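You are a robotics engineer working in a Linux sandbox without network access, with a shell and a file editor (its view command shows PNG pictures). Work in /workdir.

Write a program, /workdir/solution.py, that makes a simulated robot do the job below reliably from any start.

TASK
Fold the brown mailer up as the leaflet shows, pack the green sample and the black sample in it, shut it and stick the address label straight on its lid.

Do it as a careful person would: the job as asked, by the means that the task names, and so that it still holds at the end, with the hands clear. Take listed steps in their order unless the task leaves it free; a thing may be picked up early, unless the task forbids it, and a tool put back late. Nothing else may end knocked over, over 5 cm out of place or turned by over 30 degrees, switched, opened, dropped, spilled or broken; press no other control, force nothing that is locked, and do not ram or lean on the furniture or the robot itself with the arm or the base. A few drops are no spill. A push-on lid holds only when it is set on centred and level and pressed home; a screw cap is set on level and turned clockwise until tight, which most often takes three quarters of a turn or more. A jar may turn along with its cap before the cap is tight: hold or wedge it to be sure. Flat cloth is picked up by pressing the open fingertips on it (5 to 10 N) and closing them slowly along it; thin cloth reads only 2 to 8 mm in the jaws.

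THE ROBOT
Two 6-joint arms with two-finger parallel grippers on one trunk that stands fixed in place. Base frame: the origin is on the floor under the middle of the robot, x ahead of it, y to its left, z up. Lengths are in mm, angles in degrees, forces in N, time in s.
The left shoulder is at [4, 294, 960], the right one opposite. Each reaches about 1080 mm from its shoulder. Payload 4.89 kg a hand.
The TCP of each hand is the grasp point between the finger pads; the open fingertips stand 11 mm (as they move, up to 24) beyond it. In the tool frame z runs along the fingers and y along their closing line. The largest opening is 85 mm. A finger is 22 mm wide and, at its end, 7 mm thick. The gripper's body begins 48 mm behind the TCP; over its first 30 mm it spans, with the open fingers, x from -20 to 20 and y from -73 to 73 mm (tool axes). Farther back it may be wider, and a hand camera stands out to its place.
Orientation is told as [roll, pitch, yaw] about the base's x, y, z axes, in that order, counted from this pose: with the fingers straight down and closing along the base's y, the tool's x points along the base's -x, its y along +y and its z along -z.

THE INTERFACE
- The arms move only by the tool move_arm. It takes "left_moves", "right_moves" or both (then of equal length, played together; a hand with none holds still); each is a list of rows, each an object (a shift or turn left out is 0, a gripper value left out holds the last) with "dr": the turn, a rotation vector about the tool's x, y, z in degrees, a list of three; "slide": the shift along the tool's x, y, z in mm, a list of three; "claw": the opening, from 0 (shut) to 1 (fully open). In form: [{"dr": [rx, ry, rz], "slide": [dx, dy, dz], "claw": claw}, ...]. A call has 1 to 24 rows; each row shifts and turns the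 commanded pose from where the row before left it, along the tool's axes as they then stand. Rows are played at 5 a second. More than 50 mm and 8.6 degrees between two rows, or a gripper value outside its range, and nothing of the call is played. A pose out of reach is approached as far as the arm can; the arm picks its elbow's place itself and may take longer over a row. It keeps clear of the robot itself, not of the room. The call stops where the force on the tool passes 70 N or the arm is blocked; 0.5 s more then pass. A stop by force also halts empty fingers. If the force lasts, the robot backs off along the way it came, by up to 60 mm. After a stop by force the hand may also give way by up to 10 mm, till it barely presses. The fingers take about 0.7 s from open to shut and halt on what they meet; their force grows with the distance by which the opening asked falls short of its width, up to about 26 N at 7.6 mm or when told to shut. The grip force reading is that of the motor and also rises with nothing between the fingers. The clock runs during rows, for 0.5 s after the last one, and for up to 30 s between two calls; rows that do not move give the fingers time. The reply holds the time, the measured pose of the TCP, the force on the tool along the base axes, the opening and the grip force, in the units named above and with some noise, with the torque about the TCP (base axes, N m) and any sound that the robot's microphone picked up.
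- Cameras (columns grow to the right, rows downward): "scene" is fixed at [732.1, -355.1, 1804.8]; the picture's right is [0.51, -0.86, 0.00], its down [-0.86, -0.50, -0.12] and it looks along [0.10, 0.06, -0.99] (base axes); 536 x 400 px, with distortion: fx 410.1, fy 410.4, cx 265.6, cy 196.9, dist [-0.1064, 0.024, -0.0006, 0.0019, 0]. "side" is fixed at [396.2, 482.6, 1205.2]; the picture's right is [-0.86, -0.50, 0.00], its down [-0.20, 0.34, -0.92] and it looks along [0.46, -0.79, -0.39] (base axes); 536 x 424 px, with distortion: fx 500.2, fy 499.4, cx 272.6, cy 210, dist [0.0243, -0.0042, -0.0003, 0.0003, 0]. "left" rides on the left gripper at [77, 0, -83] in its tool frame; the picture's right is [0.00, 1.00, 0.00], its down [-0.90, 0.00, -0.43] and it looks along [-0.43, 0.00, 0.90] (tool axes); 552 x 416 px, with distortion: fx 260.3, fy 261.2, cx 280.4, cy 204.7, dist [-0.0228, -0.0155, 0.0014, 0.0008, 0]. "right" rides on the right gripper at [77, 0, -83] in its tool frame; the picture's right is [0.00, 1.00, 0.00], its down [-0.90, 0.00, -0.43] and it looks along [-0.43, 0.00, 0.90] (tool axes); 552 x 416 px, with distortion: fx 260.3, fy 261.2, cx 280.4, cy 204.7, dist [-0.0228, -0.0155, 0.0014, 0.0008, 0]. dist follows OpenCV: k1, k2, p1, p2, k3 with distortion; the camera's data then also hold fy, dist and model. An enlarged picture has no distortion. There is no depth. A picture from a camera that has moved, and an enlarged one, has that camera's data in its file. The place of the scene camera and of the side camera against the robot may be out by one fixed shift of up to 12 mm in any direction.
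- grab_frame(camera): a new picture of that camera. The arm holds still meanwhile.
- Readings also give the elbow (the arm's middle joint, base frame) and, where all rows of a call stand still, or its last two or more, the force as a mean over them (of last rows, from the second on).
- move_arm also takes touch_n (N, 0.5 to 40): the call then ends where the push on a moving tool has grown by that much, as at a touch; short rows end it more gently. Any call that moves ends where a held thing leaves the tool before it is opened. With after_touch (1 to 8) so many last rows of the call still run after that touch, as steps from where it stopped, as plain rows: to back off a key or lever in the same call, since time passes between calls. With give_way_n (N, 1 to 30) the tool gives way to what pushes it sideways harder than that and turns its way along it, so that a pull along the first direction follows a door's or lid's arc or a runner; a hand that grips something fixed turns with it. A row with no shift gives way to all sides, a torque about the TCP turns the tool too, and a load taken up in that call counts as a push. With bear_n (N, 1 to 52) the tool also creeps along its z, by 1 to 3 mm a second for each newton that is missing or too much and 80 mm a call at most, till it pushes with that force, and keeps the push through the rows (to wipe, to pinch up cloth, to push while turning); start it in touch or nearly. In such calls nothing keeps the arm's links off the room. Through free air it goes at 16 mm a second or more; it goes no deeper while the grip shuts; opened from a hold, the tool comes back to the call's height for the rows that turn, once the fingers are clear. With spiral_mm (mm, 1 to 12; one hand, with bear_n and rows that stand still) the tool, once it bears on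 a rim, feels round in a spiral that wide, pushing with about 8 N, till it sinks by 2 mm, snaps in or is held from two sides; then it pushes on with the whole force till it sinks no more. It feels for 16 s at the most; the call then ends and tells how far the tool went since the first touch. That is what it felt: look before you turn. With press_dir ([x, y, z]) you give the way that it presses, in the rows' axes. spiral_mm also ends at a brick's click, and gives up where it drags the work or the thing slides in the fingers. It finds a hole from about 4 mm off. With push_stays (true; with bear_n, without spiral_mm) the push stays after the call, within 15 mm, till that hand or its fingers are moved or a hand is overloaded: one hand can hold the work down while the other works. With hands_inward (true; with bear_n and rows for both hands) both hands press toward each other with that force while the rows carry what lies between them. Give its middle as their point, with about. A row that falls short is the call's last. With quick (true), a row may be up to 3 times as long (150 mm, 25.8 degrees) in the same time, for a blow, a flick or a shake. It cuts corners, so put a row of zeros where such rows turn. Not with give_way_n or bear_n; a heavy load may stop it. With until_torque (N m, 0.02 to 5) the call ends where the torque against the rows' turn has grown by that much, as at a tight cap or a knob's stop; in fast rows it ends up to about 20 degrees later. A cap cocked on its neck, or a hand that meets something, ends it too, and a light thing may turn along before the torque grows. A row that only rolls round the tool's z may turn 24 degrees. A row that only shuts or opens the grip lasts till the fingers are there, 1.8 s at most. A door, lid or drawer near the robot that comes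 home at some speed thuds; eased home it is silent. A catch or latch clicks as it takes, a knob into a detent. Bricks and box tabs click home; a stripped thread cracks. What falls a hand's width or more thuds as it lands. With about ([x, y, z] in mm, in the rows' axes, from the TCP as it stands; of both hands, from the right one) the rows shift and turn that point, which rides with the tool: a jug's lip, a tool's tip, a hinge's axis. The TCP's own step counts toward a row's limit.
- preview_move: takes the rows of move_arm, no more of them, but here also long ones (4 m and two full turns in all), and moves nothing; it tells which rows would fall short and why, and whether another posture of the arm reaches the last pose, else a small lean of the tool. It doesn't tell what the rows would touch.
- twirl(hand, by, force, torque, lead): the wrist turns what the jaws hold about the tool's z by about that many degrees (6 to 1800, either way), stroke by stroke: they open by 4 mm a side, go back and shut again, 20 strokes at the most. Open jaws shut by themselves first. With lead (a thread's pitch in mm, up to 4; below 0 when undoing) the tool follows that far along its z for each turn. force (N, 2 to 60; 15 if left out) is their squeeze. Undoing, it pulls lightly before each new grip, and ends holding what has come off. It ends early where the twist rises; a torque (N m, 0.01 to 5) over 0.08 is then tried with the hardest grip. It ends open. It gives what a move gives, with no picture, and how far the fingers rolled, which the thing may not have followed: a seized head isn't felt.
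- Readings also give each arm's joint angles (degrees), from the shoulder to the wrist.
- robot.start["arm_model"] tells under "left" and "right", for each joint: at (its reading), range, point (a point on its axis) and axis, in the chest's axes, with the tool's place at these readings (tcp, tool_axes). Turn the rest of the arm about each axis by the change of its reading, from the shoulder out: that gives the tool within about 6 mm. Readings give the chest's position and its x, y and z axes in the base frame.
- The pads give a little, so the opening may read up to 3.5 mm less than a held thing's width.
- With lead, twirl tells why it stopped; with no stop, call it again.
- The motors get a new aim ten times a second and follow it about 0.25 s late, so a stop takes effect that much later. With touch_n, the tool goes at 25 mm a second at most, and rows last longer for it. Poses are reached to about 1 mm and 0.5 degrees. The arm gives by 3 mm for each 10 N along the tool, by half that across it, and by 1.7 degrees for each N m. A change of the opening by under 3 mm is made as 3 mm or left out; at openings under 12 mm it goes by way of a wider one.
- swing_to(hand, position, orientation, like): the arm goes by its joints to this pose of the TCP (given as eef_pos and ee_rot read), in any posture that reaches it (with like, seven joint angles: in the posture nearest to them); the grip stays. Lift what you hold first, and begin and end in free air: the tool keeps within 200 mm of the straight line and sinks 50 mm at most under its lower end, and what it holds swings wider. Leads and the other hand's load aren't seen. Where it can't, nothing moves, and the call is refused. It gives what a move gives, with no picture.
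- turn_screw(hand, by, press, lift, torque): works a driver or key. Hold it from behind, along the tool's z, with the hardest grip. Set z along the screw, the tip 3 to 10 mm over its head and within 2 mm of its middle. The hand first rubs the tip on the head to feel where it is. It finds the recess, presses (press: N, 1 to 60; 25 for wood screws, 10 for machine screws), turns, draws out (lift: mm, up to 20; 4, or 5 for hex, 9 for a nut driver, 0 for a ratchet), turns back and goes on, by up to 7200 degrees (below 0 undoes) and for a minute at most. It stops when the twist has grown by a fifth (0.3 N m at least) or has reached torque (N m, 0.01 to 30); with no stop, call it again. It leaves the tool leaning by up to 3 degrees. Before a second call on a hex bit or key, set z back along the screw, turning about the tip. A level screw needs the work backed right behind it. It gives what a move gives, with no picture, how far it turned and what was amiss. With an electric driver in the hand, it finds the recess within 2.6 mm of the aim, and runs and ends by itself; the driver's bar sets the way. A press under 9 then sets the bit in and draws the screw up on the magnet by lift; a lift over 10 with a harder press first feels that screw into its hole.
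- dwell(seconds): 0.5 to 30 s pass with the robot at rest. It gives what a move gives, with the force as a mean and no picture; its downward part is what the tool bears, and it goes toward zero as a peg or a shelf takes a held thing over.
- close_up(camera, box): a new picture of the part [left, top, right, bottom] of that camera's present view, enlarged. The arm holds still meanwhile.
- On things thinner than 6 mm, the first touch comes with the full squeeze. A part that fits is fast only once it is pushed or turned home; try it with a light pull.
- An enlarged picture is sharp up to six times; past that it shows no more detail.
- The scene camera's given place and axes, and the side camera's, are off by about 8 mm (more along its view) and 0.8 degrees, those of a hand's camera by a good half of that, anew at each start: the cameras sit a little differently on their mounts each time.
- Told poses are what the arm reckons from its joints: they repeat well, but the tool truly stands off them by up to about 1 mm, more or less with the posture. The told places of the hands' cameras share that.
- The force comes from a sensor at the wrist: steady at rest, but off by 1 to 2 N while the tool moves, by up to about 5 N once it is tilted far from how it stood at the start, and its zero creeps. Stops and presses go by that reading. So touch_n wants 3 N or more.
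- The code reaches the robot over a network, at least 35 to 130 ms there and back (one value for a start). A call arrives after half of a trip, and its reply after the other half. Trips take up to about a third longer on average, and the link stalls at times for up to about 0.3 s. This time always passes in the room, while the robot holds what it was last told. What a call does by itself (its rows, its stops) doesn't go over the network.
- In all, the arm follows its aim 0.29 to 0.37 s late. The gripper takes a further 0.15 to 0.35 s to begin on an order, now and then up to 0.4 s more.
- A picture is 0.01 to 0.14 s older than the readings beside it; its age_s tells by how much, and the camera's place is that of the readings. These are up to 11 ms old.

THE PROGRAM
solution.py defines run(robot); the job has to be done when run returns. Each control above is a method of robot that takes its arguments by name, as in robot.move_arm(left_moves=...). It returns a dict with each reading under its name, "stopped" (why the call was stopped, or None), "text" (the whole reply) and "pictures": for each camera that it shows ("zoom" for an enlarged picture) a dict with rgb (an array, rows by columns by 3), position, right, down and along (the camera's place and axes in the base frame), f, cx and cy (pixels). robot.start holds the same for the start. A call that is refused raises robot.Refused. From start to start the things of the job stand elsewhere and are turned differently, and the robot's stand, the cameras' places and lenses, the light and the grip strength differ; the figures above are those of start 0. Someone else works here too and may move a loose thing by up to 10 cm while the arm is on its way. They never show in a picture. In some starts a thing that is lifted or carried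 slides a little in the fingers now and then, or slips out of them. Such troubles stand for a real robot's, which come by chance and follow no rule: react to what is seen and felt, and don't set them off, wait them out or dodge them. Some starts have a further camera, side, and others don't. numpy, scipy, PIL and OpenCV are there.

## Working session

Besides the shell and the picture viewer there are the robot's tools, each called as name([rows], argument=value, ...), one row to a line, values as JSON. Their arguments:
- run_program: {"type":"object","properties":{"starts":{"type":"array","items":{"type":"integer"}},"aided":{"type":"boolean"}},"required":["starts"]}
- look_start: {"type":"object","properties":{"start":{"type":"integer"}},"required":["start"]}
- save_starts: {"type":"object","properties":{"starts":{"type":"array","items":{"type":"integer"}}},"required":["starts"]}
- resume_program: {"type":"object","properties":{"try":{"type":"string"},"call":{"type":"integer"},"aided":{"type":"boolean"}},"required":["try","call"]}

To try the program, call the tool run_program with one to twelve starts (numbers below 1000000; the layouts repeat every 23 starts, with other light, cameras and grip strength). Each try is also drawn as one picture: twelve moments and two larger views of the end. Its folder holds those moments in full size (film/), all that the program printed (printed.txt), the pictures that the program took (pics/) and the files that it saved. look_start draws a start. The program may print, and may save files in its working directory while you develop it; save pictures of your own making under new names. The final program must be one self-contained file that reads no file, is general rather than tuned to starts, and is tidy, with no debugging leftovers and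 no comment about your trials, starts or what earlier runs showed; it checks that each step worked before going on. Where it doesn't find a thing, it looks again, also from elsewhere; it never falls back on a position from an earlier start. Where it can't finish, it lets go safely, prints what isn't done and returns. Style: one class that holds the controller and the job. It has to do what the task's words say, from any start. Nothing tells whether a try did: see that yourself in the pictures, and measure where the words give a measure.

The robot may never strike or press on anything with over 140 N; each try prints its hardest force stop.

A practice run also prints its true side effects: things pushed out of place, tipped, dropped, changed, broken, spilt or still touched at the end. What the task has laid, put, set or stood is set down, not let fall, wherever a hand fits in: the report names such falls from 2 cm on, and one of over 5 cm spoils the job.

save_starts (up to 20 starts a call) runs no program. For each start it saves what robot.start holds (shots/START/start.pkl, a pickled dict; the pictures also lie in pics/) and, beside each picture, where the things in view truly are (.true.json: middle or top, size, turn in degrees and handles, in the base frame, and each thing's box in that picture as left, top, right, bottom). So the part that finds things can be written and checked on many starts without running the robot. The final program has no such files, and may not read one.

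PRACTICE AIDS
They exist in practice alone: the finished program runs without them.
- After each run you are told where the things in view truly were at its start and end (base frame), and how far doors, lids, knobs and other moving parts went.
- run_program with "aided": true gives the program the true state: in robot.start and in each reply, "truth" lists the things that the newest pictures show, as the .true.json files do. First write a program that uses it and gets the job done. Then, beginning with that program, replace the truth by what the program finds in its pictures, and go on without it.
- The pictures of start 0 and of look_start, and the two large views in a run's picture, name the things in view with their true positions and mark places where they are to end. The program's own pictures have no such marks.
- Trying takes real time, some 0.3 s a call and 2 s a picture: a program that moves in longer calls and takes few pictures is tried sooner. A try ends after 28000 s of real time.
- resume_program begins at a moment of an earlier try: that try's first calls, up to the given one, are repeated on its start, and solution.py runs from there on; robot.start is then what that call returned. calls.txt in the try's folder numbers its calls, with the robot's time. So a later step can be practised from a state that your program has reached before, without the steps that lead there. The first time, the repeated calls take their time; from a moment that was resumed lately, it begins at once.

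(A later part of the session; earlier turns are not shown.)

```bash
cd /workdir && wc -l src/*.py && cat src/d_steps.py
```

```text
   54 src/a2_model.py
   53 src/a_head.py
  217 src/b_motion.py
  205 src/c_vision.py
  685 src/d_steps.py
  101 src/dev.py
    7 src/x.py
 1322 total

    # ------------------------------------------------------------------ finding things

    def overhead(self, thing, margin):
        corners = np.concatenate(self.solids(thing))
        return self.picture("scene", np.concatenate([corners + margin * way for way in (X, -X, Y, -Y)]))

    def views(self, thing, margin=40):
        return [self.overhead(thing, margin), self.picture("left"), self.picture("right")]

    def whole_table(self, camera="scene"):
        return self.picture(camera, self.grid([520, 1060], [-880, 240]).reshape(4, 3) if camera == "scene" else None)

    def find(self, guess, radius, span, least=0.75):
        """Looks for a thing about a guess: from above, then with the hands' cameras."""
        self.stand_aside()
        for camera in ("scene", "left", "right", "scene"):
            view = self.whole_table(camera)
            thing = self.fit([view], self.search(view, guess, radius, span), POSE)
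            if self.match([view], thing) > least and self.cover([view], thing) > 500:
                return thing
        raise RuntimeError(f"the {guess['kind']} isn't to be seen")

    def find_sample(self, kind):
        return self.find(dict(kind=kind, x=820, y=-80, z=0, yaw=0), 320, 90)

    def find_label(self):
        feeder = self.find(dict(kind="feeder", x=860, y=-650, z=0, yaw=0), 280, 44, 0.5)
        label = self.find(dict(feeder, kind="label", z=FEEDER_HEIGHT), 80, 90)
        if turn(Z, label["yaw"])[:, 1] @ (self.middle(feeder) - self.middle(label)) < 0:
            label["yaw"] += 180
        return label

    def settle(self, views, box, doubts):
        """Fits the mailer. Doubts gives hinges that may stand anywhere from their last angle to a new one."""
        choices = [dict(zip(doubts, angles)) for angles in itertools.product(
            *(np.linspace(self.shape[name], angle, 7 if len(doubts) < 3 else 3) for name, angle in doubts.items()))]
        for spread in (POSE, {**POSE, **{name: 10 if name in doubts or "wing" in name else 4 for name in HINGES}}):
            box = max(({**box, **angles} for angles in choices), key=lambda choice: self.cover(views, choice) + sum(choice[name] for name in doubts))
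            box = self.fit(views, box, spread)
        return box

    def locate(self, doubts=()):
        """Finds the mailer's place and the angles of its hinges, with the hands aside."""
        self.stand_aside()
        ajar = {name: self.box[name] for name in ("lid", "tuck flap") if abs(self.box[name] - self.shape[name]) > 15}
        doubts, guess = dict(doubts), {**self.box, **self.shape, **ajar}
        views = self.views({**guess, **doubts})
        box = self.settle(views, guess, doubts)
        if self.match(views, box) < 0.7:
            views[0] = self.whole_table()
            span = 180 if self.shape["front wall"] < 45 else 44
            found = [self.search(views[0], {**guess, **angles}, 400, span) for angles in ({}, doubts)]
            box = max([box] + [self.settle(views, choice, doubts) for choice in found], key=lambda choice: self.cover(views, choice))
            views[0] = self.overhead(box, 40)
            box = self.settle(views, {**box, **self.shape}, doubts)
            if self.match(views, box) < 0.45:
                raise RuntimeError("the mailer isn't to be made out")
        self.box = box

    def confirm(self):
        """With a hand about to touch the mailer, checks that it still lies where it was seen."""
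        self.resync()
        views = self.views(self.box)
        seen = self.fit(views, self.box, POSE)
        if self.match(views, seen) < 0.45 or np.linalg.norm(self.middle(seen) - self.middle(self.box)) > 8:
            raise RuntimeError("the mailer has been moved")

    def calibrate(self):
        """Looks at the flat blank from several ways to find how the cameras sit, and where the table ends."""
        views = self.views(self.box)
        target = self.placed(self.box, (40 * Y, DOWN))[0][0]
        near, far = ((5, 180, -50), (30, 180, 0), (25, 145, 50)), ((45, 230, -50), (50, 215, 0), (45, 240, 50))
        for side in HAND:
            for tilt, bearing, roll in far if self.strain(HAND[side], target, DOWN) else near:
                toward = -np.array([sin(tilt) * cos(bearing), side * sin(tilt) * sin(bearing), cos(tilt)])
                self.move(HAND[side], (target - 250 * toward, aim(toward, -X) @ turn(Z, side * roll)), wait=1)
                views.append(self.picture(HAND[side]))
            self.stand_aside()
        before = dict(self.mount)
        for _ in range(2):
            self.box = self.fit(views, self.box, {**POSE, "back wall": 1, "lid": 1}, list(self.mount))
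        if min(self.match([view], self.box) for view in views) < 0.7:
            self.mount = before
            raise RuntimeError("the pictures of the blank don't agree")
        self.edge = self.front_edge(views[1:])

    # ------------------------------------------------------------------ trying and checking

    def attempt(self, name, action, done, look):
        """Acts and looks until a step is done."""
        for _ in range(4):
            if done():
                return
            try:
                action()
            except RuntimeError as trouble:
                print(f"{name}: {trouble}")
                self.let_go()
            look()
        if not done():
            raise TimeoutError(f"{name} failed four times")

    def insist(self, name, action):
        """Repeats an action that checks itself until it goes through."""
        outcome = []
        self.attempt(name, lambda: outcome.append(action()), lambda: outcome, lambda: None)

    def fold(self, action, angles, slack, tabs=0):
        """Acts until the hinges are seen to stand at their angles, or at most slack short of them, and the tabs have clicked."""
        def done():
            return self.clicks >= clicks and all(self.box[name] > angle - slack for name, angle in angles.items())

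        clicks = self.clicks + tabs
        self.attempt("Folding the " + " and ".join(angles), action, done, lambda: self.locate(angles))
        self.shape.update(angles)

    # ------------------------------------------------------------------ moving the mailer

    def bring(self, depth, yaw, slack):
        """Brings the middle of the mailer's floor to the workplace, a depth behind the table's edge."""
        def there():
            return (abs(self.box["x"] - self.edge - depth) < slack and abs(self.box["y"] - WORK_Y) < 20 + slack
                    and abs(wrap(self.box["yaw"] - yaw)) < 3 + slack / 3)

        moves = (("back wall", self.steer), ("front wall", self.swivel), ("left inner wall", self.slide))
        move = next((move for hinge, move in moves if self.shape[hinge] < 45), self.carry)
        self.attempt("Moving the mailer", lambda: move(self.edge + depth, yaw), there, self.locate)

    @staticmethod
    def astride(side, z, opening, twist=0, reach=177):
        return (side * reach, 0, z), turn(Z, twist) @ aim(-Z, -side * X), opening

    def easier_flap(self, toward):
        """The side whose inner wall is on the table and in reach, and else lies more toward a direction."""
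        def awkward(side):
            tip, axes, _ = self.placed(self.box, self.astride(side, 0, 85))[0]
            return self.strain("right", tip, axes) + 5 * max(self.edge + 25 - tip[0], 0) - tip @ toward / 6

        return min((1, -1), key=awkward)

    def fork(self, side, reach):
        """Sets the open fingers astride an inner wall of the blank, with their tips on the table. They don't squeeze
        it: they take it along where they push it, shift it sideways or turn it, and would slip off in a straight pull."""
        def lower(z, opening, **options):
            return self.move("right", *self.placed(self.box, self.astride(side, z, opening, 0, reach)), **options)

        lower(130, 85)
        lower(40, 85, wait=1)
        self.confirm()
        lower(10, 85, wait=1)
        if not lower(-8, 85, step=3, touch_n=6) or self.tip("right")[2] > self.table + 2:
            raise RuntimeError("the fingers didn't come down on the table beside the blank")
        self.table = self.tip("right")[2]
        lower(1, 80, wait=4)
        lower(-2.2, 80, wait=1)

    def unfork(self, twist):
        self.move("right", (self.tip("right") + 4 * Z, turn(Z, twist) @ self.command["right"][1], 85), wait=3)
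        self.nudge("right", 130 * Z)

    def shove(self):
        """Pushes the blank toward the workplace. If the feeder leaves no room for the hand, shifts it clear of that instead."""
        shift = np.array([self.edge + 100 - self.box["x"], WORK_Y - 25 - self.box["y"], 0])
        side, label = self.easier_flap(-unit(shift)), self.find_label()
        hand = [self.placed(self.box, ((side * 188, v, 0), DOWN))[0][0] for v in range(-75, 76, 15)]
        twist = 0
        if (abs((hand - self.middle(label)) @ turn(Z, label["yaw"])[:, :2] - (0, 52)) < (68, 80)).all(1).any():
            side, twist = -side, -12
            shift = turn(Z, self.box["yaw"] + 60) @ (side * 55 * X)
        self.fork(side, 168)
        self.move("right", *self.placed(self.box, self.astride(side, -2.2, 80, twist, 168 if twist else 155)), step=6)
        self.box = dict(self.box, x=self.box["x"] + shift[0], y=self.box["y"] + shift[1])
        self.nudge("right", shift, step=8, wait=1)
        self.unfork(-twist / 2)

    def steer(self, x, yaw):
        """Turns the blank, and brings it the last bit of the way while it turns."""
        def sweep(grasp, start, end):
            count = int(max(abs(end[2] - start[2]) / 3, np.hypot(end[0] - start[0], end[1] - start[1]) / 8)) + 2
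            poses = [dict(box, x=pose[0], y=pose[1], yaw=pose[2] + offset) for pose in np.linspace(start, end, count)]
            self.box = poses[-1]
            self.move("right", *(self.placed(pose, grasp)[0] for pose in poses), step=30, wait=1)

        box, side = dict(self.box), self.easier_flap(Y + 0.4 * X)
        bearing, goal = wrap(box["yaw"] + 90 - 90 * side), wrap(yaw + 90 - 90 * side)
        offset, first, last = box["yaw"] - bearing, -1 if bearing > -20 else 1, np.sign(goal)
        self.fork(side, 177)
        turned = box["x"], box["y"], np.clip(bearing, -85, 85) + 8 * first
        arrived = x, WORK_Y, np.clip(turned[2] + first * max(15, np.hypot(x - box["x"], WORK_Y - box["y"])), -50, 50)
        sweep(self.astride(side, -2.2, 80, 10 * first), (box["x"], box["y"], bearing), turned)
        sweep(self.astride(side, -2.2, 80, 10 * first), turned, arrived)
        sweep(self.astride(side, -2.2, 80, 10 * last), arrived, (x, WORK_Y, goal - 30 * last))
        views = self.views(self.box, 80)[:2]
        seen = self.fit(views, self.search(views[0], self.box, 40, 12), POSE)
        point, axes = self.held_as("right", seen)
        if self.match(views, seen) < 0.5 or abs(point[1]) > 12 or side * point[0] > 205:
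            raise RuntimeError("the blank didn't follow the fingers")
        sweep((point, axes), (seen["x"], seen["y"], seen["yaw"] - offset), (x, WORK_Y, goal))
        self.unfork(-6 * last)

    def swivel(self, x, yaw):
        """Turns the blank by its standing tuck flap. While it turns it slides easily, so the creases don't give."""
        frame, origin = self.frames(self.box)["tuck flap"]
        point, axes = origin + 200 * frame[:, 1], aim(-frame[:, 1], -frame[:, 0])
        self.move("right", (self.aside("right")[0] + 60 * Z,), (point - 75 * axes[:, 2], axes, 60), wait=1)
        self.confirm()
        self.move("right", (point, axes), (point, axes, 30), (point, axes, 0), step=25, wait=5)
        if not 0.8 < self.gap("right") < 6:
            raise RuntimeError("the fingers missed the tuck flap")
        grasp, start = self.held_as("right", self.box), (self.box["x"], self.box["y"], wrap(self.box["yaw"]))
        poses = np.r_[np.linspace(start, (x, WORK_Y, yaw + 35), 20), np.linspace((x, WORK_Y, yaw + 35), (x, WORK_Y, yaw), 8)]
        self.box = dict(self.box, x=x, y=WORK_Y, yaw=yaw)
        self.move("right", *(self.placed(dict(self.box, x=pose[0], y=pose[1], yaw=pose[2]), grasp)[0] for pose in poses), wait=1)
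        self.move("right", (None, None, 40), wait=4)
        self.nudge("right", -75 * self.command["right"][1][:, 2])
        self.nudge("right", (-120, -150, 0))

    def seize(self, side):
        """Takes the front wall from above, with the hand that leaves one side free."""
        hand, axes, point = HAND[-side], lean(-side, 22, 0, -side * X), np.array([-side * 10, -41.5, 30])
        self.go(hand, (point - 110 * axes[:, 2] - 5 * Y, axes, 50), wait=1)
        self.confirm()
        self.go(hand, (point - 5 * Y, axes), step=30)
        self.go(hand, (point - 5 * Y, axes, 20), (point, axes, 0), wait=5)
        if not 0.8 < self.gap(hand) < 6:
            raise RuntimeError("the fingers missed the front wall")

    def unseize(self, side):
        hand = HAND[-side]
        self.move(hand, (None, None, 30), wait=4)
        self.nudge(hand, -110 * self.command[hand][1][:, 2])

    def slide(self, x, yaw):
        side = 1 if self.box["y"] > WORK_Y - 50 else -1
        self.seize(side)
        grasp = self.held_as(HAND[-side], self.box)
        self.box = dict(self.box, x=x, y=WORK_Y, yaw=yaw)
        self.move(HAND[-side], *self.placed(self.box, grasp), step=10, wait=1)
        self.unseize(side)

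    def carry(self, x, yaw):
        """Slides the finished tray between the shut fingers of both hands."""
        def ends(box, *points):
            return {HAND[side]: self.placed(box, *(((side * u, 0, z), lean(side, 50), 0) for u, z in points)) for side in HAND}

        self.move_both(ends(self.box, (165, 120)), wait=1)
        self.confirm()
        self.move_both(ends(self.box, (105, 30)), step=25)
        self.move_both(ends(self.box, (87, 30)), step=4, wait=2)
        poses = np.linspace((self.box["x"], self.box["y"], wrap(self.box["yaw"])), (x, WORK_Y, yaw), 18)
        stages = [ends(dict(self.box, x=pose[0], y=pose[1], yaw=pose[2]), (87, 30)) for pose in poses]
        self.box = dict(self.box, x=x, y=WORK_Y, yaw=yaw)
        self.move_both({hand: [stage[hand][0] for stage in stages] for hand in HAND.values()}, wait=1)
        self.move_both(ends(self.box, (100, 30)), step=4)
        self.move_both(ends(self.box, (165, 120)))

    # ------------------------------------------------------------------ folding the tray

    def raise_wall(self, depth, yaw):
        """Lifts the long wall that overhangs the table's edge and bends it well over, so that it springs back upright."""
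        def under(angle):
            pitch = np.clip(angle - 32, 15, 78)
            axes = aim(cos(pitch) * Y - sin(pitch) * Z, -sin(pitch) * Y - cos(pitch) * Z)
            return (50, -41.5, 1.45) + turn(X, -angle) @ (0, -47, -1.45) + 11 * axes[:, 0], axes, 0
< truncated lines 275-416 >
...      self.move(hand, *self.placed(goal, (grasp[0] - 8 * Z, grasp[1])), step=5, touch_n=6)
        if self.held_as(hand, goal)[0][2] > grasp[0][2] + 14:
            return False
        self.loaded = None
        self.nudge(hand, 0.5 * Z)
        self.grip(hand, min(self.gap(hand) + 12, 85))
        self.nudge(hand, 110 * Z, step=25)
        return True

    def park(self, kind):
        """Moves a sample to the row on the left, clear of the workplace."""
        sample = self.find_sample(kind)
        slots = [dict(sample, x=self.edge + depth, y=108) for depth in (160, 262)]
        try:
            other = self.middle(self.find_sample(SAMPLES[SAMPLES.index(kind) - 1]))
            slot = max(slots, key=lambda place: min(np.linalg.norm(self.middle(place) - other), 125))
        except RuntimeError:
            slot = slots[0]
        plans = [(hand, turn(Z, flip) @ turn(Y, -tilt) @ DOWN, dict(slot, yaw=-flip), tilt, 80 if flip % 180 else 54)
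                 for hand in ("left", "right") for flip in (0, 90, 180, 270) for tilt in (0, 12, 24, 35)]
        hand, axes, goal, _, width = min(plans, key=lambda plan: plan[3] / 4 + plan[4] / 2 + sum(
            self.strain(plan[0], *self.placed(place, (np.zeros(3), plan[1]))[0]) for place in (sample, plan[2])))
        sample = self.pick(hand, sample, axes, width)
        grasp = self.held_as(hand, sample)
        height = 24 if self.shape["front wall"] < 45 or sample["y"] > self.box["y"] + 90 else 215
        self.move(hand, *(self.placed(place, (grasp[0] + height * Z, axes))[0] for place in (sample, goal)), step=25)
        if not self.set_down(hand, goal, grasp):
            raise RuntimeError("the place for the sample is taken")

    def make_room(self):
        for kind in sorted(SAMPLES, key=lambda name: -self.find_sample(name)["y"]):
            self.insist(f"Moving the {kind} aside", lambda: self.park(kind))

    def in_box(self, kind):
        view = self.overhead(self.box, 10)
        floor = self.grid(np.arange(-70, 71, 2), np.arange(-36, 37, 2), 28) @ turn(Z, self.box["yaw"]).T + (self.box["x"], self.box["y"], 0)
        return (self.read(self.presence(view, dict(kind=kind)), self.project(view, floor)) > 0).sum() * 4 > 900

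    def pack(self, kind):
        """Lays a sample lengthwise in the tray, on the floor or on the other sample."""
        def easiest():
            sample = self.find_sample(kind)
            turns = [dict(sample, yaw=sample["yaw"] + flip) for flip in (0, 180)]
            return min(((self.strain("left", *self.placed(choice, (np.zeros(3), axes))[0]), choice) for choice in turns), key=lambda pair: pair[0])

        axes = lean(1, 0, 11.5)
        self.bring(60, -90, 15)
        strain, sample = easiest()
        if strain > 25 or sample["y"] < self.box["y"] + 215:
            self.park(kind)
            strain, sample = easiest()
        sample = self.pick("left", sample, axes, 80)
        grasp = self.held_as("left", sample)
        goal, lifted = dict(self.box, z=2.9 + 17 * SAMPLES.index(kind)), (grasp[0] + 24 * Z, axes)
        way = self.placed(sample, lifted) + self.placed(self.box, *((grasp[0] + shift, axes) for shift in ((-190, -4, 30), (-150, -4, 76), (0, -2, 76))))
        self.move("left", *way, step=25, wait=1)
        try:
            self.confirm()
            if self.set_down("left", goal, grasp):
                self.go("left", ((-170, -40, 160), axes))
                return
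        except RuntimeError:
            if not self.loaded:
                raise
        self.move("left", *way[::-1], step=25)
        self.set_down("left", sample, grasp)
        raise RuntimeError(f"the {kind} didn't go into the tray")

    # ------------------------------------------------------------------ the lid

    def seize_tuck(self, side):
        hand, axes, point = HAND[-side], lean(-side, 10, 0, -side * X), np.array([-side * 5, 41.5, 152])
        self.bring(60, -90, 35)
        self.go(hand, ((-side * 150, 0, 260), axes, 85), (point - 70 * axes[:, 2] + 4 * Y, axes), step=30, wait=1)
        self.confirm()
        self.go(hand, (point + 4 * Y, axes), step=30)
        self.go(hand, (point + 3 * Y, axes, 30), (point, axes, 0), wait=5)
        if not 0.8 < self.gap(hand) < 6:
            raise RuntimeError("the fingers missed the tuck flap")
        return point, axes

    def fold_wing(self, side):
        def push(angle):
            return (side * 72, 41.5, 104) + self.behind_flap(side, -1, angle, 40), lean(side, 45, np.interp(angle, [45, 120], [0, 12]))

        hand, holder, slant = HAND[side], HAND[-side], lean(side, 45)
        point, axes = self.seize_tuck(side)
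        self.nudge(holder, -3 * Z, wait=1)
        self.go(hand, ((side * 200, 75, 150), slant, 0), (push(0)[0] + 20 * Y, slant))
        self.go(hand, *map(push, np.linspace(0, 170, 14)), wait=14)
        self.go(hand, *map(push, (135, 110, 90, 70)), ((side * 180, -10, 150), slant))
        self.go(holder, (point, axes), (point, axes, 40), wait=4)
        self.go(holder, (point - 70 * axes[:, 2], axes), ((-side * 190, 30, 230), axes))

    @staticmethod
    def on_lid(angle, down=0.0, out=0.0):
        """A point of the lid at a hinge angle: down from its crease with the tuck flap, and out from its mid-plane."""
        return (0, 41.5, 60.5) + turn(X, angle) @ (0, out, 79.5 - down)

    def pin(self, side):
        """Holds the tray down by the outer edge of a side wall, clear of the lid."""
        hand, axes, spot = HAND[side], lean(side, 19, 0, side * X), np.array([side * 90, 2, 60.5])
        self.go(hand, ((side * 170, -20, 140), axes, 56), (spot + (side * 8, 0, 25), axes), wait=1)
        self.confirm()
        self.bear(hand, spot, axes, 36)

    def unpin(self, side):
        axes, spot = lean(side, 19, 0, side * X), np.array([side * 90, 2, 60.5])
        self.go(HAND[side], (spot + 8 * Z, axes), (spot + (side * 70, 0, 60), axes), step=15)

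    def crease_tuck(self):
        def bent(lid, angle, out=0):
            return self.on_lid(lid) + turn(X, angle) @ (point - self.on_lid(0) - out * axes[:, 2]), turn(X, angle) @ axes

        point, axes = self.seize_tuck(1)
        self.pin(1)
        self.go("left", bent(-5, 20), bent(-10, 45), step=10, wait=1)
        self.go("left", bent(-14, 65), step=10, wait=1)
        self.go("left", bent(-16, 87), step=10, wait=1)
        self.call("dwell", seconds=3)
        self.go("left", bent(-8, 68), bent(0, 56), step=10, wait=1)
        self.go("left", bent(0, 56) + (30,), wait=4)
        self.go("left", bent(0, 56, 60))
        self.unpin(1)

    def shut_lid(self):
        """Pushes the lid forward, pinches the tuck flap in, carries it behind the front wall and presses the lid home."""
        def behind(lid, down, tilt, opening):
            axes = aim(-turn(X, -tilt) @ Z, X)
            return self.on_lid(lid, down, 1.45) - turn(X, -tilt) @ Y * opening / 2, axes, opening

        def pinch(lid, tuck, down, up):
            low, high = self.on_lid(lid, down, 1.45), self.on_lid(lid) + turn(X, lid + tuck) @ (0, 1.45, up)
            return (low + high) / 2, aim(np.cross(low - high, X), X), min(np.linalg.norm(low - high), 85)

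        self.bring(60, -90, 20)
        self.pin(-1)
        point, axes, _ = behind(-15, 18, 20, 85)
        self.go("right", ((170, 0, 240), axes, 85), (point + 80 * Z, axes), (point, axes))
        self.go("right", behind(0, 20, 20, 85), behind(20, 20, 26, 85), behind(42, 20, 32, 85), step=12, wait=1)
        self.go("right", behind(42, 20, 32, 56), step=4, wait=4)
        for pose in ((42, 55, 24, 37), (42, 80, 30, 37), (42, 100, 35, 37), (40, 120, 35, 35),
                     (48, 122, 35, 32), (56, 118, 35, 28), (64, 112, 35, 24)):
            self.go("right", pinch(*pose), step=6, wait=3)
        self.go("right", behind(64, 35, 0, 80), wait=3)
        for lid in (72, 82, 88, 93, 98):
            self.go("right", behind(lid, 30, 0, 80), step=5, wait=2)
        self.call("dwell", seconds=4)
        push = self.force("right")[2]
        self.nudge("right", 15 * Z, step=4)
        self.nudge("right", 100 * Z, wait=2)
        self.lid_home = push - self.force("right")[2] < 15
        self.unpin(-1)

    def close_mailer(self):
        angles = {"lid": 91, "tuck flap": 88}
        self.attempt("Shutting the lid", self.shut_lid, lambda: self.lid_home and self.box["lid"] > 85, lambda: self.locate(angles))
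        self.shape.update(angles)

    # ------------------------------------------------------------------ the label

    @staticmethod
    def label_axes(pitch):
        """The hand's axes for a pinch on the label's left end, in the label's frame."""
        fall = cos(pitch) * X - sin(pitch) * Z
        return aim(cos(36) * fall + sin(36) * Y, sin(36) * fall - cos(36) * Y)

    def peel(self):
        label, axes, point = self.find_label(), self.label_axes(36), np.array([-29.5, -10, 2])
        views = []
        for shift in (100 * Z - 60 * axes[:, 2], np.array([-25, -45, 40])):
            self.move("right", *self.placed(label, (point + shift, axes, 28)), wait=2)
            views.append(self.picture("right"))
            label = self.fit(views, self.search(views[-1], label, 12, 4), {**POSE, "z": 0.7})
            if self.match(views, label) < 0.6:
                raise RuntimeError("the label has been moved")
        for shift, opening, step, wait in (((-15, -30, 0), 28, 20, 0), ((0, 0, 0), 28, 10, 2), ((0, 0, 0), 13, 10, 3), ((1, 0, 7), 13, 3, 1),
                                           ((1, 0, 8), 0, 3, 5), ((8, 0, 35), 0, 4, 2), ((15, 0, 90), 0, 10, 0)):
            self.move("right", *self.placed(label, (point + shift, axes, opening)), step=step, wait=wait)

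    def stick_label(self):
        """Lowers the label's free end on the lid, holds it there with the other hand, lets go and presses it on."""
        def press(u, z):
            return (u + 10.4, 0, z + 4), aim((0.33, -0.08, -1), X), 0

        axes = self.label_axes(30)
        if not self.peeled:
            self.bring(60, -90, 12)
            self.peel()
            self.peeled = True
        self.move("left", ((520, 250, 1000), DOWN))
        self.go("right", ((2, -10, 131), axes), step=20, wait=4)
        self.confirm()
        expected = dict(self.box, kind="label", z=113, pitch=36)
        expected["x"], expected["y"], _ = self.placed(self.box, (26 * X, DOWN))[0][0]
        view = self.overhead(expected, 70)
        label = self.fit([view], self.search(view, expected, 30, 32), {**POSE, "pitch": 3})
        if self.match([view], label, 4) < 0.5:
            self.peeled = False
            raise RuntimeError("the label isn't in the fingers")
        twist = wrap(expected["yaw"] - label["yaw"], 180)
        origin = self.middle(expected) - turn(Z, twist) @ (self.middle(label) - self.middle(self.box))
        frame = dict(self.box, x=origin[0], y=origin[1], yaw=self.box["yaw"] + twist)
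        self.move("right", *self.placed(frame, ((2, -10, 110), axes)), step=10)
        self.move("right", *self.placed(frame, *(((62.5 - np.sqrt(71.5 ** 2 - z ** 2), -10, 61 + z), axes) for z in (42, 30, 16))), step=3, wait=2)
        self.go("left", ((-120, 60, 240), press(0, 0)[1], 0), ((0, 25, 180), press(0, 0)[1]), press(31, 70))
        self.go("left", press(31, 51), step=4, wait=2)
        self.move("right", (None, None, 10), wait=4)
        self.peeled = False
        back = -unit(self.command["right"][1][:, 2] * (1, 1, 0))
        self.nudge("right", 12 * back, step=2)
        self.nudge("right", 25 * back, step=5)
        self.nudge("right", (-60, -20, 15))
        self.move("right", self.aside("right"))
        for last, u in zip((31, 54, 42, 16, 0), (54, 42, 16, 0, -15)):
            self.go("left", press(last, 66), press(u, 66), step=10)
            self.go("left", press(u, 51), step=4, wait=3)
        self.nudge("left", 100 * Z, step=20)

    def label_on_lid(self):
        """The label, if it is seen on the lid."""
        view = self.overhead(self.box, 20)
        label = self.fit([view], self.search(view, dict(self.box, kind="label", z=61), 60, 88), POSE)
        return label if self.match([view], label, 4) > 0.6 and self.cover([view], label) > 1500 else None

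    # ------------------------------------------------------------------ the job

    def survey(self):
        self.box = self.find(self.box, 320, 180)
        self.calibrate()

    def lay_out(self):
        self.locate()
        self.attempt("Pushing the blank", self.shove, lambda: abs(self.box["y"] - WORK_Y + 10) < 45, self.locate)
        self.bring(70, 90, 11)
        self.calibrate()

    def steps(self):
        """The job's steps, in the leaflet's order."""
        def fold(action, slack, tabs=0, **angles):
            return lambda: self.fold(action, angles, slack, tabs)

        def sided(side, **angles):
            return {f"{HAND[side]} {name.replace('_', ' ')}": angle for name, angle in angles.items()}

        yield "find the blank", lambda: self.insist("Finding the blank", self.survey)
        yield "make room", self.make_room
        yield "lay the blank out", lambda: self.insist("Laying the blank out", self.lay_out)
        yield "back wall", fold(lambda: self.raise_wall(70, 90), 11, **{"back wall": 80})
        yield "front wall", fold(lambda: self.raise_wall(58, -90), 12, **{"front wall": 82})
        for side in (1, -1):
            yield HAND[side] + " ears", fold(lambda: self.fold_ears(side), 30, **sided(side, front_ear=87, back_ear=87))
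        for side in (-1, 1):
            yield HAND[side] + " outer wall", fold(lambda: self.raise_outer_wall(side), 12, **sided(side, outer_wall=46))
        for side in (1, -1):
            yield HAND[side] + " inner wall", fold(lambda: self.roll_inner_wall(side), 20, 1, **sided(side, outer_wall=90, wall_top=84, inner_wall=95))
            self.shape.update({"front wall": 90, "back wall": 90})
        yield "back wall upright", fold(self.right_back_wall, 6, **{"back wall": 90})
        for kind in SAMPLES:
            yield "pack the " + kind, lambda: self.attempt("Packing the " + kind, lambda: self.pack(kind), lambda: self.in_box(kind), self.locate)
        for side in (-1, 1):
            yield HAND[side] + " wing", fold(lambda: self.fold_wing(side), 8, **sided(side, lid_wing=95))
        yield "tuck flap", fold(self.crease_tuck, 15, **{"tuck flap": 55})
        yield "shut the lid", self.close_mailer
        yield "stick the label on", lambda: self.attempt("Sticking the label on", self.stick_label, self.label_on_lid, self.locate)

    def work(self):
        steps = self.steps()
        for name, step in steps:
            try:
                step()
            except (RuntimeError, TimeoutError, self.robot.Refused) as trouble:
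                print(f"Giving up: {trouble}. Not done: " + ", ".join([name] + [rest for rest, _ in steps]) + ".")
                return self.let_go()
        print("The mailer is folded, packed, shut and labelled.")


def run(robot):
    MailerJob(robot).work()
```

```bash
cd /workdir && cat src/a_head.py src/b_motion.py && cat dev/t10.py
```

```text
"""Folds a die-cut mailer, packs two samples in it, shuts it and sticks a label on its lid.

Lengths are in mm, angles in degrees and forces in N. The mailer's own frame has its origin
on the table under the middle of its floor, u along the front wall, v toward the lid and z up.
"""
import itertools
import re

import cv2
import numpy as np
from scipy.spatial.transform import Rotation

X, Y, Z = np.eye(3)
DOWN = np.diag([-1.0, 1.0, -1.0])
HAND = {1: "right", -1: "left"}


def sin(angle):
    return np.sin(np.radians(angle))


def cos(angle):
    return np.cos(np.radians(angle))


def wrap(angle, period=360):
    return (angle + period / 2) % period - period / 2


def unit(vector):
    return np.asarray(vector, float) / np.linalg.norm(vector)


def turn(axis, angle):
    return cv2.Rodrigues(unit(axis) * np.radians(angle))[0]


def aim(fingers, camera_side):
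    """Tool axes with the fingers along one vector and the hand camera toward the other."""
    z = unit(fingers)
    x = unit(camera_side - z * (z @ camera_side))
    return np.stack([x, np.cross(z, x), z], 1)


def lean(side, outward, forward=0, camera_side=-Y):
    """Tool axes with the fingers down, the hand leaning out to one side of the mailer and toward its front."""
    return aim(-side * X * np.tan(np.radians(outward)) + Y * np.tan(np.radians(forward)) - Z, camera_side)


def tip_length(opening):
    """How far the fingertips stand beyond the TCP."""
    return np.sqrt(57.5 ** 2 - (opening / 2 - 5.7) ** 2) - 33.4


class MailerJob:
    """The controller and the job. A step that goes wrong raises RuntimeError; one that keeps going wrong, TimeoutError."""

    def __init__(self, robot):
        self.robot = robot
        self.reply = robot.start
        self.command = {hand: self.measured(hand) for hand in HAND.values()}
        self.opening = {hand: min(85.0, robot.start[hand + "_opening"]) for hand in HAND.values()}
        self.clicks = 0
        self.loaded = None
        self.lid_home = self.peeled = False
        self.table, self.edge = 730.0, 0.0
        self.grey = {}
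        self.mount = {camera: np.zeros(6) for camera in ("scene", "left", "right")}
        self.shape = dict.fromkeys(HINGES, 0.0)
        self.box = dict(self.shape, kind="mailer", x=780.0, y=-300.0, z=0.0, yaw=0.0)

    # ------------------------------------------------------------------ motion

    def call(self, control, **arguments):
        reply = getattr(self.robot, control)(**arguments)
        if "left_eef_pos" in reply:
            self.reply = reply
        self.clicks += reply["text"].count("click")
        return reply

    def measured(self, hand):
        angles = Rotation.from_euler("xyz", self.reply[hand + "_ee_rot"], degrees=True)
        return np.array(self.reply[hand + "_eef_pos"], float), angles.as_matrix() @ DOWN

    def resync(self):
        """With both hands in free air, takes the poses that are read as those from which the next rows start."""
        self.command = {hand: self.measured(hand) for hand in HAND.values()}

    def force(self, hand):
        return np.array(self.reply[hand + "_ft_force"])

    def gap(self, hand):
        return self.reply[hand + "_opening"]

    def tip(self, hand):
        place, axes = self.command[hand]
        return place + axes[:, 2] * tip_length(self.opening[hand])

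    def rows(self, hand, way, step):
        """Cuts a way of (fingertip, axes, opening) into rows; None or a missing item is kept."""
        (place, axes), opening = self.command[hand], self.opening[hand]
        tip, result = self.tip(hand), []
        for point in way:
            given = tuple(point) + (None,) * (3 - len(point))
            goal = [old if new is None else new for old, new in zip((tip, axes, opening), given)]
            twist = Rotation.from_matrix(axes.T @ goal[1]).as_rotvec()
            shift = goal[0] - goal[1][:, 2] * tip_length(goal[2]) - place
            count = int(max(np.linalg.norm(shift) / step, np.degrees(np.linalg.norm(twist)) / 8) + 0.999) or 1
            for i in range(1, count + 1):
                row = {"dr": (np.degrees(twist) / count).tolist(), "slide": (axes.T @ shift / count).tolist()}
                width = opening + (goal[2] - opening) * i / count
                if goal[2] != opening:
                    row["claw"] = float(np.clip(width / 85, 0, 1))
                place, axes = place + shift / count, axes @ cv2.Rodrigues(twist / count)[0]
                result.append((row, place, axes, width))
            tip, opening = np.array(goal[0], float), goal[2]
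        return result

    def move_both(self, ways, step=40, wait=0, **options):
        """Takes the hands along their ways at once. Tells whether a touch ended the move."""
        plans = {hand: self.rows(hand, way, step) for hand, way in ways.items()}
        length = max(map(len, plans.values())) + wait
        for plan in plans.values():
            plan += [({"dr": [0, 0, 0], "slide": [0, 0, 0]},) + plan[-1][1:]] * (length - len(plan))
        for first in range(0, length, 24):
            moves = {hand + "_moves": [entry[0] for entry in plan[first:first + 24]] for hand, plan in plans.items()}
            pushes = {hand: self.force(hand)[2] for hand in HAND.values() if hand not in ways}
            reply = self.call("move_arm", **moves, **options)
            stop, short = reply["stopped"], "out of reach" in reply["text"]
            found = re.search(r"stopped in row (\d+)", reply["text"])
            last = first + int(found.group(1)) - 1 if stop and found else min(first + 24, length) - 1
            for hand, plan in plans.items():
                self.command[hand] = self.measured(hand) if stop or short else plan[last][1:3]
                self.opening[hand] = plan[last][3]
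            off = max(np.linalg.norm(self.command[hand][0] - plan[last][1]) for hand, plan in plans.items())
            for hand, push in pushes.items():
                if stop and push - self.force(hand)[2] > 8:
                    self.press_again(hand)
            if stop and "left the tool" in stop:
                if self.loaded:
                    self.loaded = None
                    raise RuntimeError("the load slipped out of the fingers")
            elif stop and "touch_n" in options and "blocked" not in stop:
                return True
            elif stop or off > 8:
                raise RuntimeError(stop or "a pose was out of reach")
            if stop or short and last < length - 1:
                rest = {hand: [(place + axes[:, 2] * tip_length(width), axes, width) for _, place, axes, width in plan[last:]]
                        for hand, plan in plans.items()}
                return self.move_both(rest, 45, 0, **options)
        return False

    def press_again(self, hand):
        """A stop of one hand eases the other one too: takes that back to where it was pressing."""
        point = self.tip(hand), self.command[hand][1]
        self.command[hand] = self.measured(hand)
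        self.move(hand, point, step=6, wait=2)

    def move(self, hand, *way, **options):
        return self.move_both({hand: way}, **options)

    def placed(self, thing, *way):
        """A way that is given in a thing's own frame, in the base frame."""
        axes, origin = turn(Z, thing["yaw"]), np.array([thing["x"], thing["y"], self.table + thing["z"]])
        return [(origin + axes @ point[0], axes @ point[1], *point[2:]) for point in way]

    def held_as(self, hand, thing):
        """The hand's fingertip and axes in a thing's own frame."""
        origin, axes = self.placed(thing, (np.zeros(3), np.eye(3)))[0]
        return axes.T @ (self.tip(hand) - origin), axes.T @ self.command[hand][1]

    def go(self, hand, *way, **options):
        """Moves along a way in the mailer's frame, with whichever long wall is nearer taken as the front."""
        return self.move(hand, *self.placed(dict(self.box, yaw=wrap(self.box["yaw"] + 90, 180) - 90), *way), **options)

    def nudge(self, hand, shift, **options):
        return self.move(hand, (self.tip(hand) + shift,), **options)

    def grip(self, hand, opening, wait=4):
        """Sets the opening with the TCP at rest and returns the opening that is read."""
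        place, axes = self.command[hand]
        self.move(hand, (place + axes[:, 2] * tip_length(opening), axes, opening), wait=wait)
        return self.gap(hand)

    def bear(self, hand, point, axes, force):
        """Holds the mailer down at a point of its frame, with the push straight down."""
        self.go(hand, (point + 8 * Z, axes), wait=2)
        before = self.force(hand)
        self.go(hand, (point - force / 2.4 * Z - 3 * Y, axes), step=6, wait=2)
        push = self.force(hand) - before
        if push[2] < force / 3:
            raise RuntimeError("the fingers found nothing to hold down")
        self.nudge(hand, np.r_[push[:2] / 3, min(push[2] - force, 0) / 2.4], step=6, wait=2)

    @staticmethod
    def aside(hand):
        """Where a hand waits: out of the overhead view, with its camera on the workplace."""
        side = 1 if hand == "right" else -1
        return np.array([490.0, -150 - side * 235, 965]), aim([0.5, side * 0.6, -0.62], -X), 0

    def stand_aside(self):
        ways = {hand: [self.aside(hand)] for hand in HAND.values() if np.linalg.norm(self.tip(hand) - self.aside(hand)[0]) > 5}
        if ways:
            self.move_both(ways, wait=1)
        self.resync()

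    def let_go(self):
        """Sets down what is carried, frees the fingers and draws both hands back."""
        def try_to(move, *arguments, **options):
            try:
                move(*arguments, **options)
            except RuntimeError as trouble:
                print(f"Drawing back: {trouble}")

        for hand in HAND.values():
            if self.loaded == hand:
                try_to(self.nudge, hand, (self.table - self.tip(hand)[2]) * Z, touch_n=6)
                self.loaded = None
            if self.tip(hand)[2] < self.table + 200:
                if self.gap(hand) > self.opening[hand] + 1.5:
                    try_to(self.grip, hand, min(85, self.gap(hand) + 20))
                back = -180 * X if self.tip(hand)[2] < self.table - 8 else -110 * self.command[hand][1][:, 2]
                try_to(self.nudge, hand, back, step=25)
                try_to(self.nudge, hand, max(self.table + 220 - self.tip(hand)[2], 0) * Z)
        for hand in ("right", "left", "right"):
            try_to(self.move, hand, self.aside(hand)[:1], self.aside(hand))

    # ------------------------------------------------------------------ pictures

    def picture(self, camera, points=None):
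        """An undistorted picture; of the scene camera, enlarged to the given points."""
        first = self.robot.start["pictures"][camera]
        height, width = first["rgb"].shape[:2]
        box = [0, 0, width - 1, height - 1]
        if points is not None:
            pixels = self.project(self.view(camera, first), points)
            box = np.clip(np.r_[pixels.min(0), pixels.max(0)], 0, box[2:] * 2).astype(int).tolist()
        return self.develop(self.view(camera, self.call("close_up", camera=camera, box=box)["pictures"]["zoom"]))

    def view(self, camera, picture):
        return dict(camera=camera, rgb=picture["rgb"], f=picture["f"], centre=np.array([picture["cx"], picture["cy"]]),
                    position=np.array(picture["position"]), robot=self.robot_balls(),
                    axes=np.array([picture["right"], picture["down"], picture["along"]]))

    def robot_balls(self):
        """Balls (x, y, z, radius) that cover the hands and the forearms."""
        balls = []
        for hand in HAND.values():
            place, axes = self.measured(hand)
            half = max(self.gap(hand), 0) / 2
            end = tip_length(2 * half)
            local = [(0, 0, -85, 48), (0, 0, -130, 48), (0, 0, -180, 60), (0, 0, -240, 80), (45, 0, -90, 22), (77, 0, -90, 28)]
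            for s in (1, -1):
                local += [(0, s * (half + 4), end - 7, 15), (0, s * (half + 6), end - 22, 16), (0, s * (half + 9), end - 38, 20),
                          (0, s * (half + 17), end - 56, 25), (0, s * (half / 2 + 32), end - 78, 27), (0, s * (half / 2 + 8), end - 68, 24)]
            balls += [np.r_[place + axes @ ball[:3], ball[3]] for ball in np.array(local, float)]
            wrist, elbow = place - 240 * axes[:, 2], np.array(self.reply[hand + "_elbow"])
            balls += [np.r_[wrist + (elbow - wrist) * t, 125 - 50 * t] for t in (0.2, 0.4, 0.6, 0.8, 1)]
        return np.array(balls)

    def eye(self, view):
        """The camera's place and axes, corrected for the way it sits on its mount."""
        mount = self.mount[view["camera"]]
        return view["position"] + mount[:3] @ view["axes"], cv2.Rodrigues(np.radians(mount[3:]))[0] @ view["axes"]

    def project(self, view, points):
        place, axes = self.eye(view)
        local = (points - place) @ axes.T
        return view["centre"] + view["f"] * local[..., :2] / np.maximum(local[..., 2:], 1)

__name__='x';exec(open('/workdir/dev/t9.py').read())
for s in range(23):
    box,fd,e=layout(s);j.box=box;j.edge=e;l=truth(s)['address label'];label=dict(kind='label',x=l['centre'][0],y=l['centre'][1],z=75,yaw=l['yaw'])
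    shift = np.array([e + 100 - box["x"], WORK_Y - 25 - box["y"], 0]);side=j.easier_flap(-unit(shift));out=[]
    for k in range(2):
        hand = [j.placed(box, ((side * 188, v, 0), DOWN))[0][0] for v in range(-75, 76, 15)]
        m=(abs((hand - j.middle(label)) @ turn(Z, label["yaw"])[:, :2] - (0, 52))-(68,80)).max(1).min()
        out.append(round(m))
        if m>=0:break
        d=turn(Z, box["yaw"] + 60) @ (-side * 55 * X);box=dict(box,x=box['x']+d[0],y=box['y']+d[1]);out.append(d[:2])
    e_=turn(Z,box['yaw'])[:,0]*side
    j.box=dict(box,x=e+100,y=-175);sd=j.easier_flap(Y+.4*X)
    print(s,'side',side,'off-axis %.0f'%np.degrees(np.arccos(-e_@unit(shift))),out,'| steer side',sd,'bearing %.0f goal %.0f'%(wrap(box["yaw"] + 90 - 90 * sd), wrap(180 - 90 * sd)))
```

```bash
cd /workdir && sed -n 268,420p src/d_steps.py
```

```text
        holder, spot = lean(1, 40), np.array([128.3, 13.5, 7.7])
        self.go("right", (spot + 100 * Z, holder, 0), (spot + 40 * Z, holder), wait=1)
        self.confirm()
        self.bear("right", spot, holder, 38)
        start, axes, _ = under(0)
        round_lid = [(-250, -20, 120), (-250, -10, -95), (0, -10, -95)]
        self.go("left", *((start + shift, axes, 0) for shift in (round_lid if yaw > 0 else [(0, -40, 120), (0, -35, -15), (0, 0, -15)])))
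        self.go("left", (start - 10 * Z, axes), under(0), step=15)
        self.go("left", *map(under, np.linspace(0, 135, 21)[1:]), wait=2)
        before = self.force("left")
        for angle in range(140, 165, 4):
            self.go("left", under(angle), wait=2)
            if np.linalg.norm(self.force("left") - before) > 7:
                break
        self.call("dwell", seconds=6)
        end, axes, _ = under(80)
        self.go("left", *map(under, np.linspace(angle, 80, 10)[1:]), (end + (0, -60, 40), axes), (end + (-200, -100, 120), axes))
        self.go("right", (spot + 10 * Z, holder), (spot + (60, 0, 80), holder), step=20)

    def hold_floor(self, side):
        hand, axes, spot = HAND[-side], lean(-side, 12, 10), np.array([-side * 5, 4, 4.5])
        self.go(hand, ((-side * 120, -40, 150), axes, 0), (spot - 90 * axes[:, 2], axes), wait=1)
        self.confirm()
        self.bear(hand, spot, axes, 32)

    def unhold_floor(self, side):
        axes, spot = lean(-side, 12, 10), np.array([-side * 5, 4, 4.5])
        self.go(HAND[-side], (spot - 10 * axes[:, 2], axes), (spot - 100 * axes[:, 2], axes), ((-side * 170, -40, 150), axes), step=25)

    @staticmethod
    def behind_flap(side, toward, angle, radius):
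        """Where the shut fingertips stand, from a flap's upright hinge, to push it round by an angle."""
        along, across = np.array([[side * cos(angle), toward * sin(angle), 0], [-side * sin(angle), toward * cos(angle), 0]])
        return radius * along - across * (1.45 + 5 * abs(sin(angle)) + 11 * abs(cos(angle)))

    def push_ears(self, side):
        hand, axes = HAND[side], lean(side, 48)
        for toward in (1, -1):
            def push(angle):
                point = (side * 79.9, -toward * 45, 13.5) + self.behind_flap(side, toward, angle, 27)
                return point, lean(side, 48, 0 if toward > 0 else np.interp(angle, [45, 120], [0, 8]))

            self.go(hand, ((side * 175, -toward * 73, 60), axes, 0), ((side * 135, -toward * 73, 16), axes),
                    (push(0)[0] - toward * 15 * Y, axes))
            self.go(hand, *map(push, np.linspace(0, 158, 12)), wait=12)
            self.go(hand, *map(push, (135, 110, 90, 70)), ((side * 140, -toward * 21, 25), axes), ((side * 175, -toward * 21, 60), axes))
        self.go(hand, ((side * 200, -40, 120), axes))

    def fold_ears(self, side):
        self.bring(20, -90, 4)
        self.hold_floor(side)
        self.push_ears(side)
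        self.unhold_floor(side)

    def raise_outer_wall(self, side):
        """Lifts a side wall by the corner that overhangs the table's edge; an ear that is in its way is folded again."""
        hand, axes = HAND[side], lean(side, 0, 50, -Z)

        def under(angle):
            return np.array([side * (83.3 + 46 * cos(angle) + 9 * sin(angle)), -34, 1.45 + 46 * sin(angle) - 13 * cos(angle)]), axes

        self.bring(20, -90, 4)
        self.hold_floor(side)
        below = [((side * 150, -80, 90), axes, 0), ((side * 135, -70, -28), axes), ((side * 130, -34, -28), axes)]
        self.go(hand, *below, wait=1)
        if self.go(hand, *map(under, np.linspace(0, 50, 7)), step=12, touch_n=9):
            self.go(hand, *below[::-1], step=20)
            self.push_ears(side)
        else:
            self.go(hand, *map(under, np.linspace(57, 84, 4)), step=12, wait=8)
            self.go(hand, *map(under, (70, 55, 40)), (under(38)[0] - 40 * Y, axes), ((side * 200, -80, 100), axes), step=25)
        self.unhold_floor(side)

    def roll_inner_wall(self, side):
        """One finger keeps the side wall upright while the other rolls its inner half over the ears and down,
        till the tab clicks. The hand leans toward the front, which keeps its body off the standing lid."""
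        hand, across = HAND[side], Y + 0.19 * Z

        def astride(outside, inside):
            outside, inside = (np.array([side * u, -2 - across[2] * z, z]) for u, z in (outside, inside))
            return (outside + inside) / 2, aim(side * np.cross(across, outside - inside), -across), np.linalg.norm(outside - inside)

        self.bring(60, -90, 12)
        self.seize(side)
        self.go(hand, astride((245, 55), (213, 100)), astride((225, 25), (193, 70)))
        self.go(hand, astride((165, 25), (133, 70)), astride((135, 28), (103, 73)), astride((107, 43), (75, 88)), step=12)
        self.go(hand, astride((86, 45), (55, 90)), step=8, wait=1)
        self.go(hand, astride((84.8, 30), (35, 89)), step=6, wait=2)
        for height, inside in ((28, (28, 66)), (22, (31, 40)), (15, (43, 22)), (11, (58, 12.5)), (10, (75, 10))):
            self.go(hand, astride((84.8, height), inside), step=5, wait=3)
        point, axes, _ = astride((84.8, 10), (75, 10))
        clicks = self.clicks
        self.go(hand, (point, axes, 0), wait=5)
        self.go(hand, (point, axes, 30), wait=4)
        self.go(hand, (point - 70 * axes[:, 2], axes), ((side * 100, -20, 100), axes), step=20)
        axes = lean(side, 10, 10)
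        self.go(hand, ((side * 90, -10, 90), axes, 0), wait=3)
        for depth in (54, 50):
            self.go(hand, ((side * 80, -5, 70), axes))
            self.go(hand, ((side * 80, -5, depth), axes), step=4, wait=2)
            if self.clicks > clicks:
                break
        self.go(hand, ((side * 80, -5, 100), axes), ((side * 170, -40, 150), axes))
        self.unseize(side)

    def right_back_wall(self):
        axes = aim((-0.9, -0.7, -0.9), Z)
        self.seize(1)
        self.go("right", ((200, 100, 130), axes, 0), ((55, 88, 45), axes), ((50, 66, 45), axes))
        self.go("right", ((50, 44, 45), axes), step=3, wait=3)
        self.go("right", ((55, 85, 45), axes), ((200, 100, 130), axes))
        self.unseize(1)

    # ------------------------------------------------------------------ the samples

    def strain(self, hand, tip, axes):
        """How far a pose lies beyond easy reach, or the hand's camera beyond an easy roll."""
        shoulder = np.add(self.robot.start["arm_model"][hand]["point"][0], self.reply["chest position"])
        return max(np.linalg.norm((tip - 242 * axes[:, 2] - shoulder)[:2]) - 890, 0) + 300 * max(axes[0, 0] - 0.45, 0)

    def pick(self, hand, sample, axes, width):
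        """Takes a sample by its sides. Returns where it lay."""
        point = (4.5 + 11 * abs(axes[2, 0])) * Z
        self.move(hand, *self.placed(sample, (point + 100 * Z, axes, min(width + 22, 85))), wait=3)
        for height in (60, 20):
            view = self.picture(hand)
            sample = self.fit([view], self.search(view, sample, 20, 8), POSE)
            if self.match([view], sample, 3.5) < 0.6:
                raise RuntimeError(f"the {sample['kind']} has been moved")
            self.move(hand, *self.placed(sample, (point + height * Z, axes)), wait=2)
        if self.move(hand, *self.placed(sample, (point, axes)), step=5, touch_n=8):
            raise RuntimeError("a finger came down on something")
        if abs(self.grip(hand, width - 10) - width + 1) > 4:
            raise RuntimeError(f"the fingers missed the {sample['kind']}")
        self.loaded = hand
        return sample

    def set_down(self, hand, goal, grasp):
        """Lowers a sample until it bears, and lets go of it unless it has landed on something else."""
        self.move(hand, *self.placed(goal, (grasp[0] - 8 * Z, grasp[1])), step=5, touch_n=6)
        if self.held_as(hand, goal)[0][2] > grasp[0][2] + 14:
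            return False
        self.loaded = None
        self.nudge(hand, 0.5 * Z)
        self.grip(hand, min(self.gap(hand) + 12, 85))
        self.nudge(hand, 110 * Z, step=25)
        return True

    def park(self, kind):
        """Moves a sample to the row on the left, clear of the workplace."""
        sample = self.find_sample(kind)
        slots = [dict(sample, x=self.edge + depth, y=108) for depth in (160, 262)]
        try:
```

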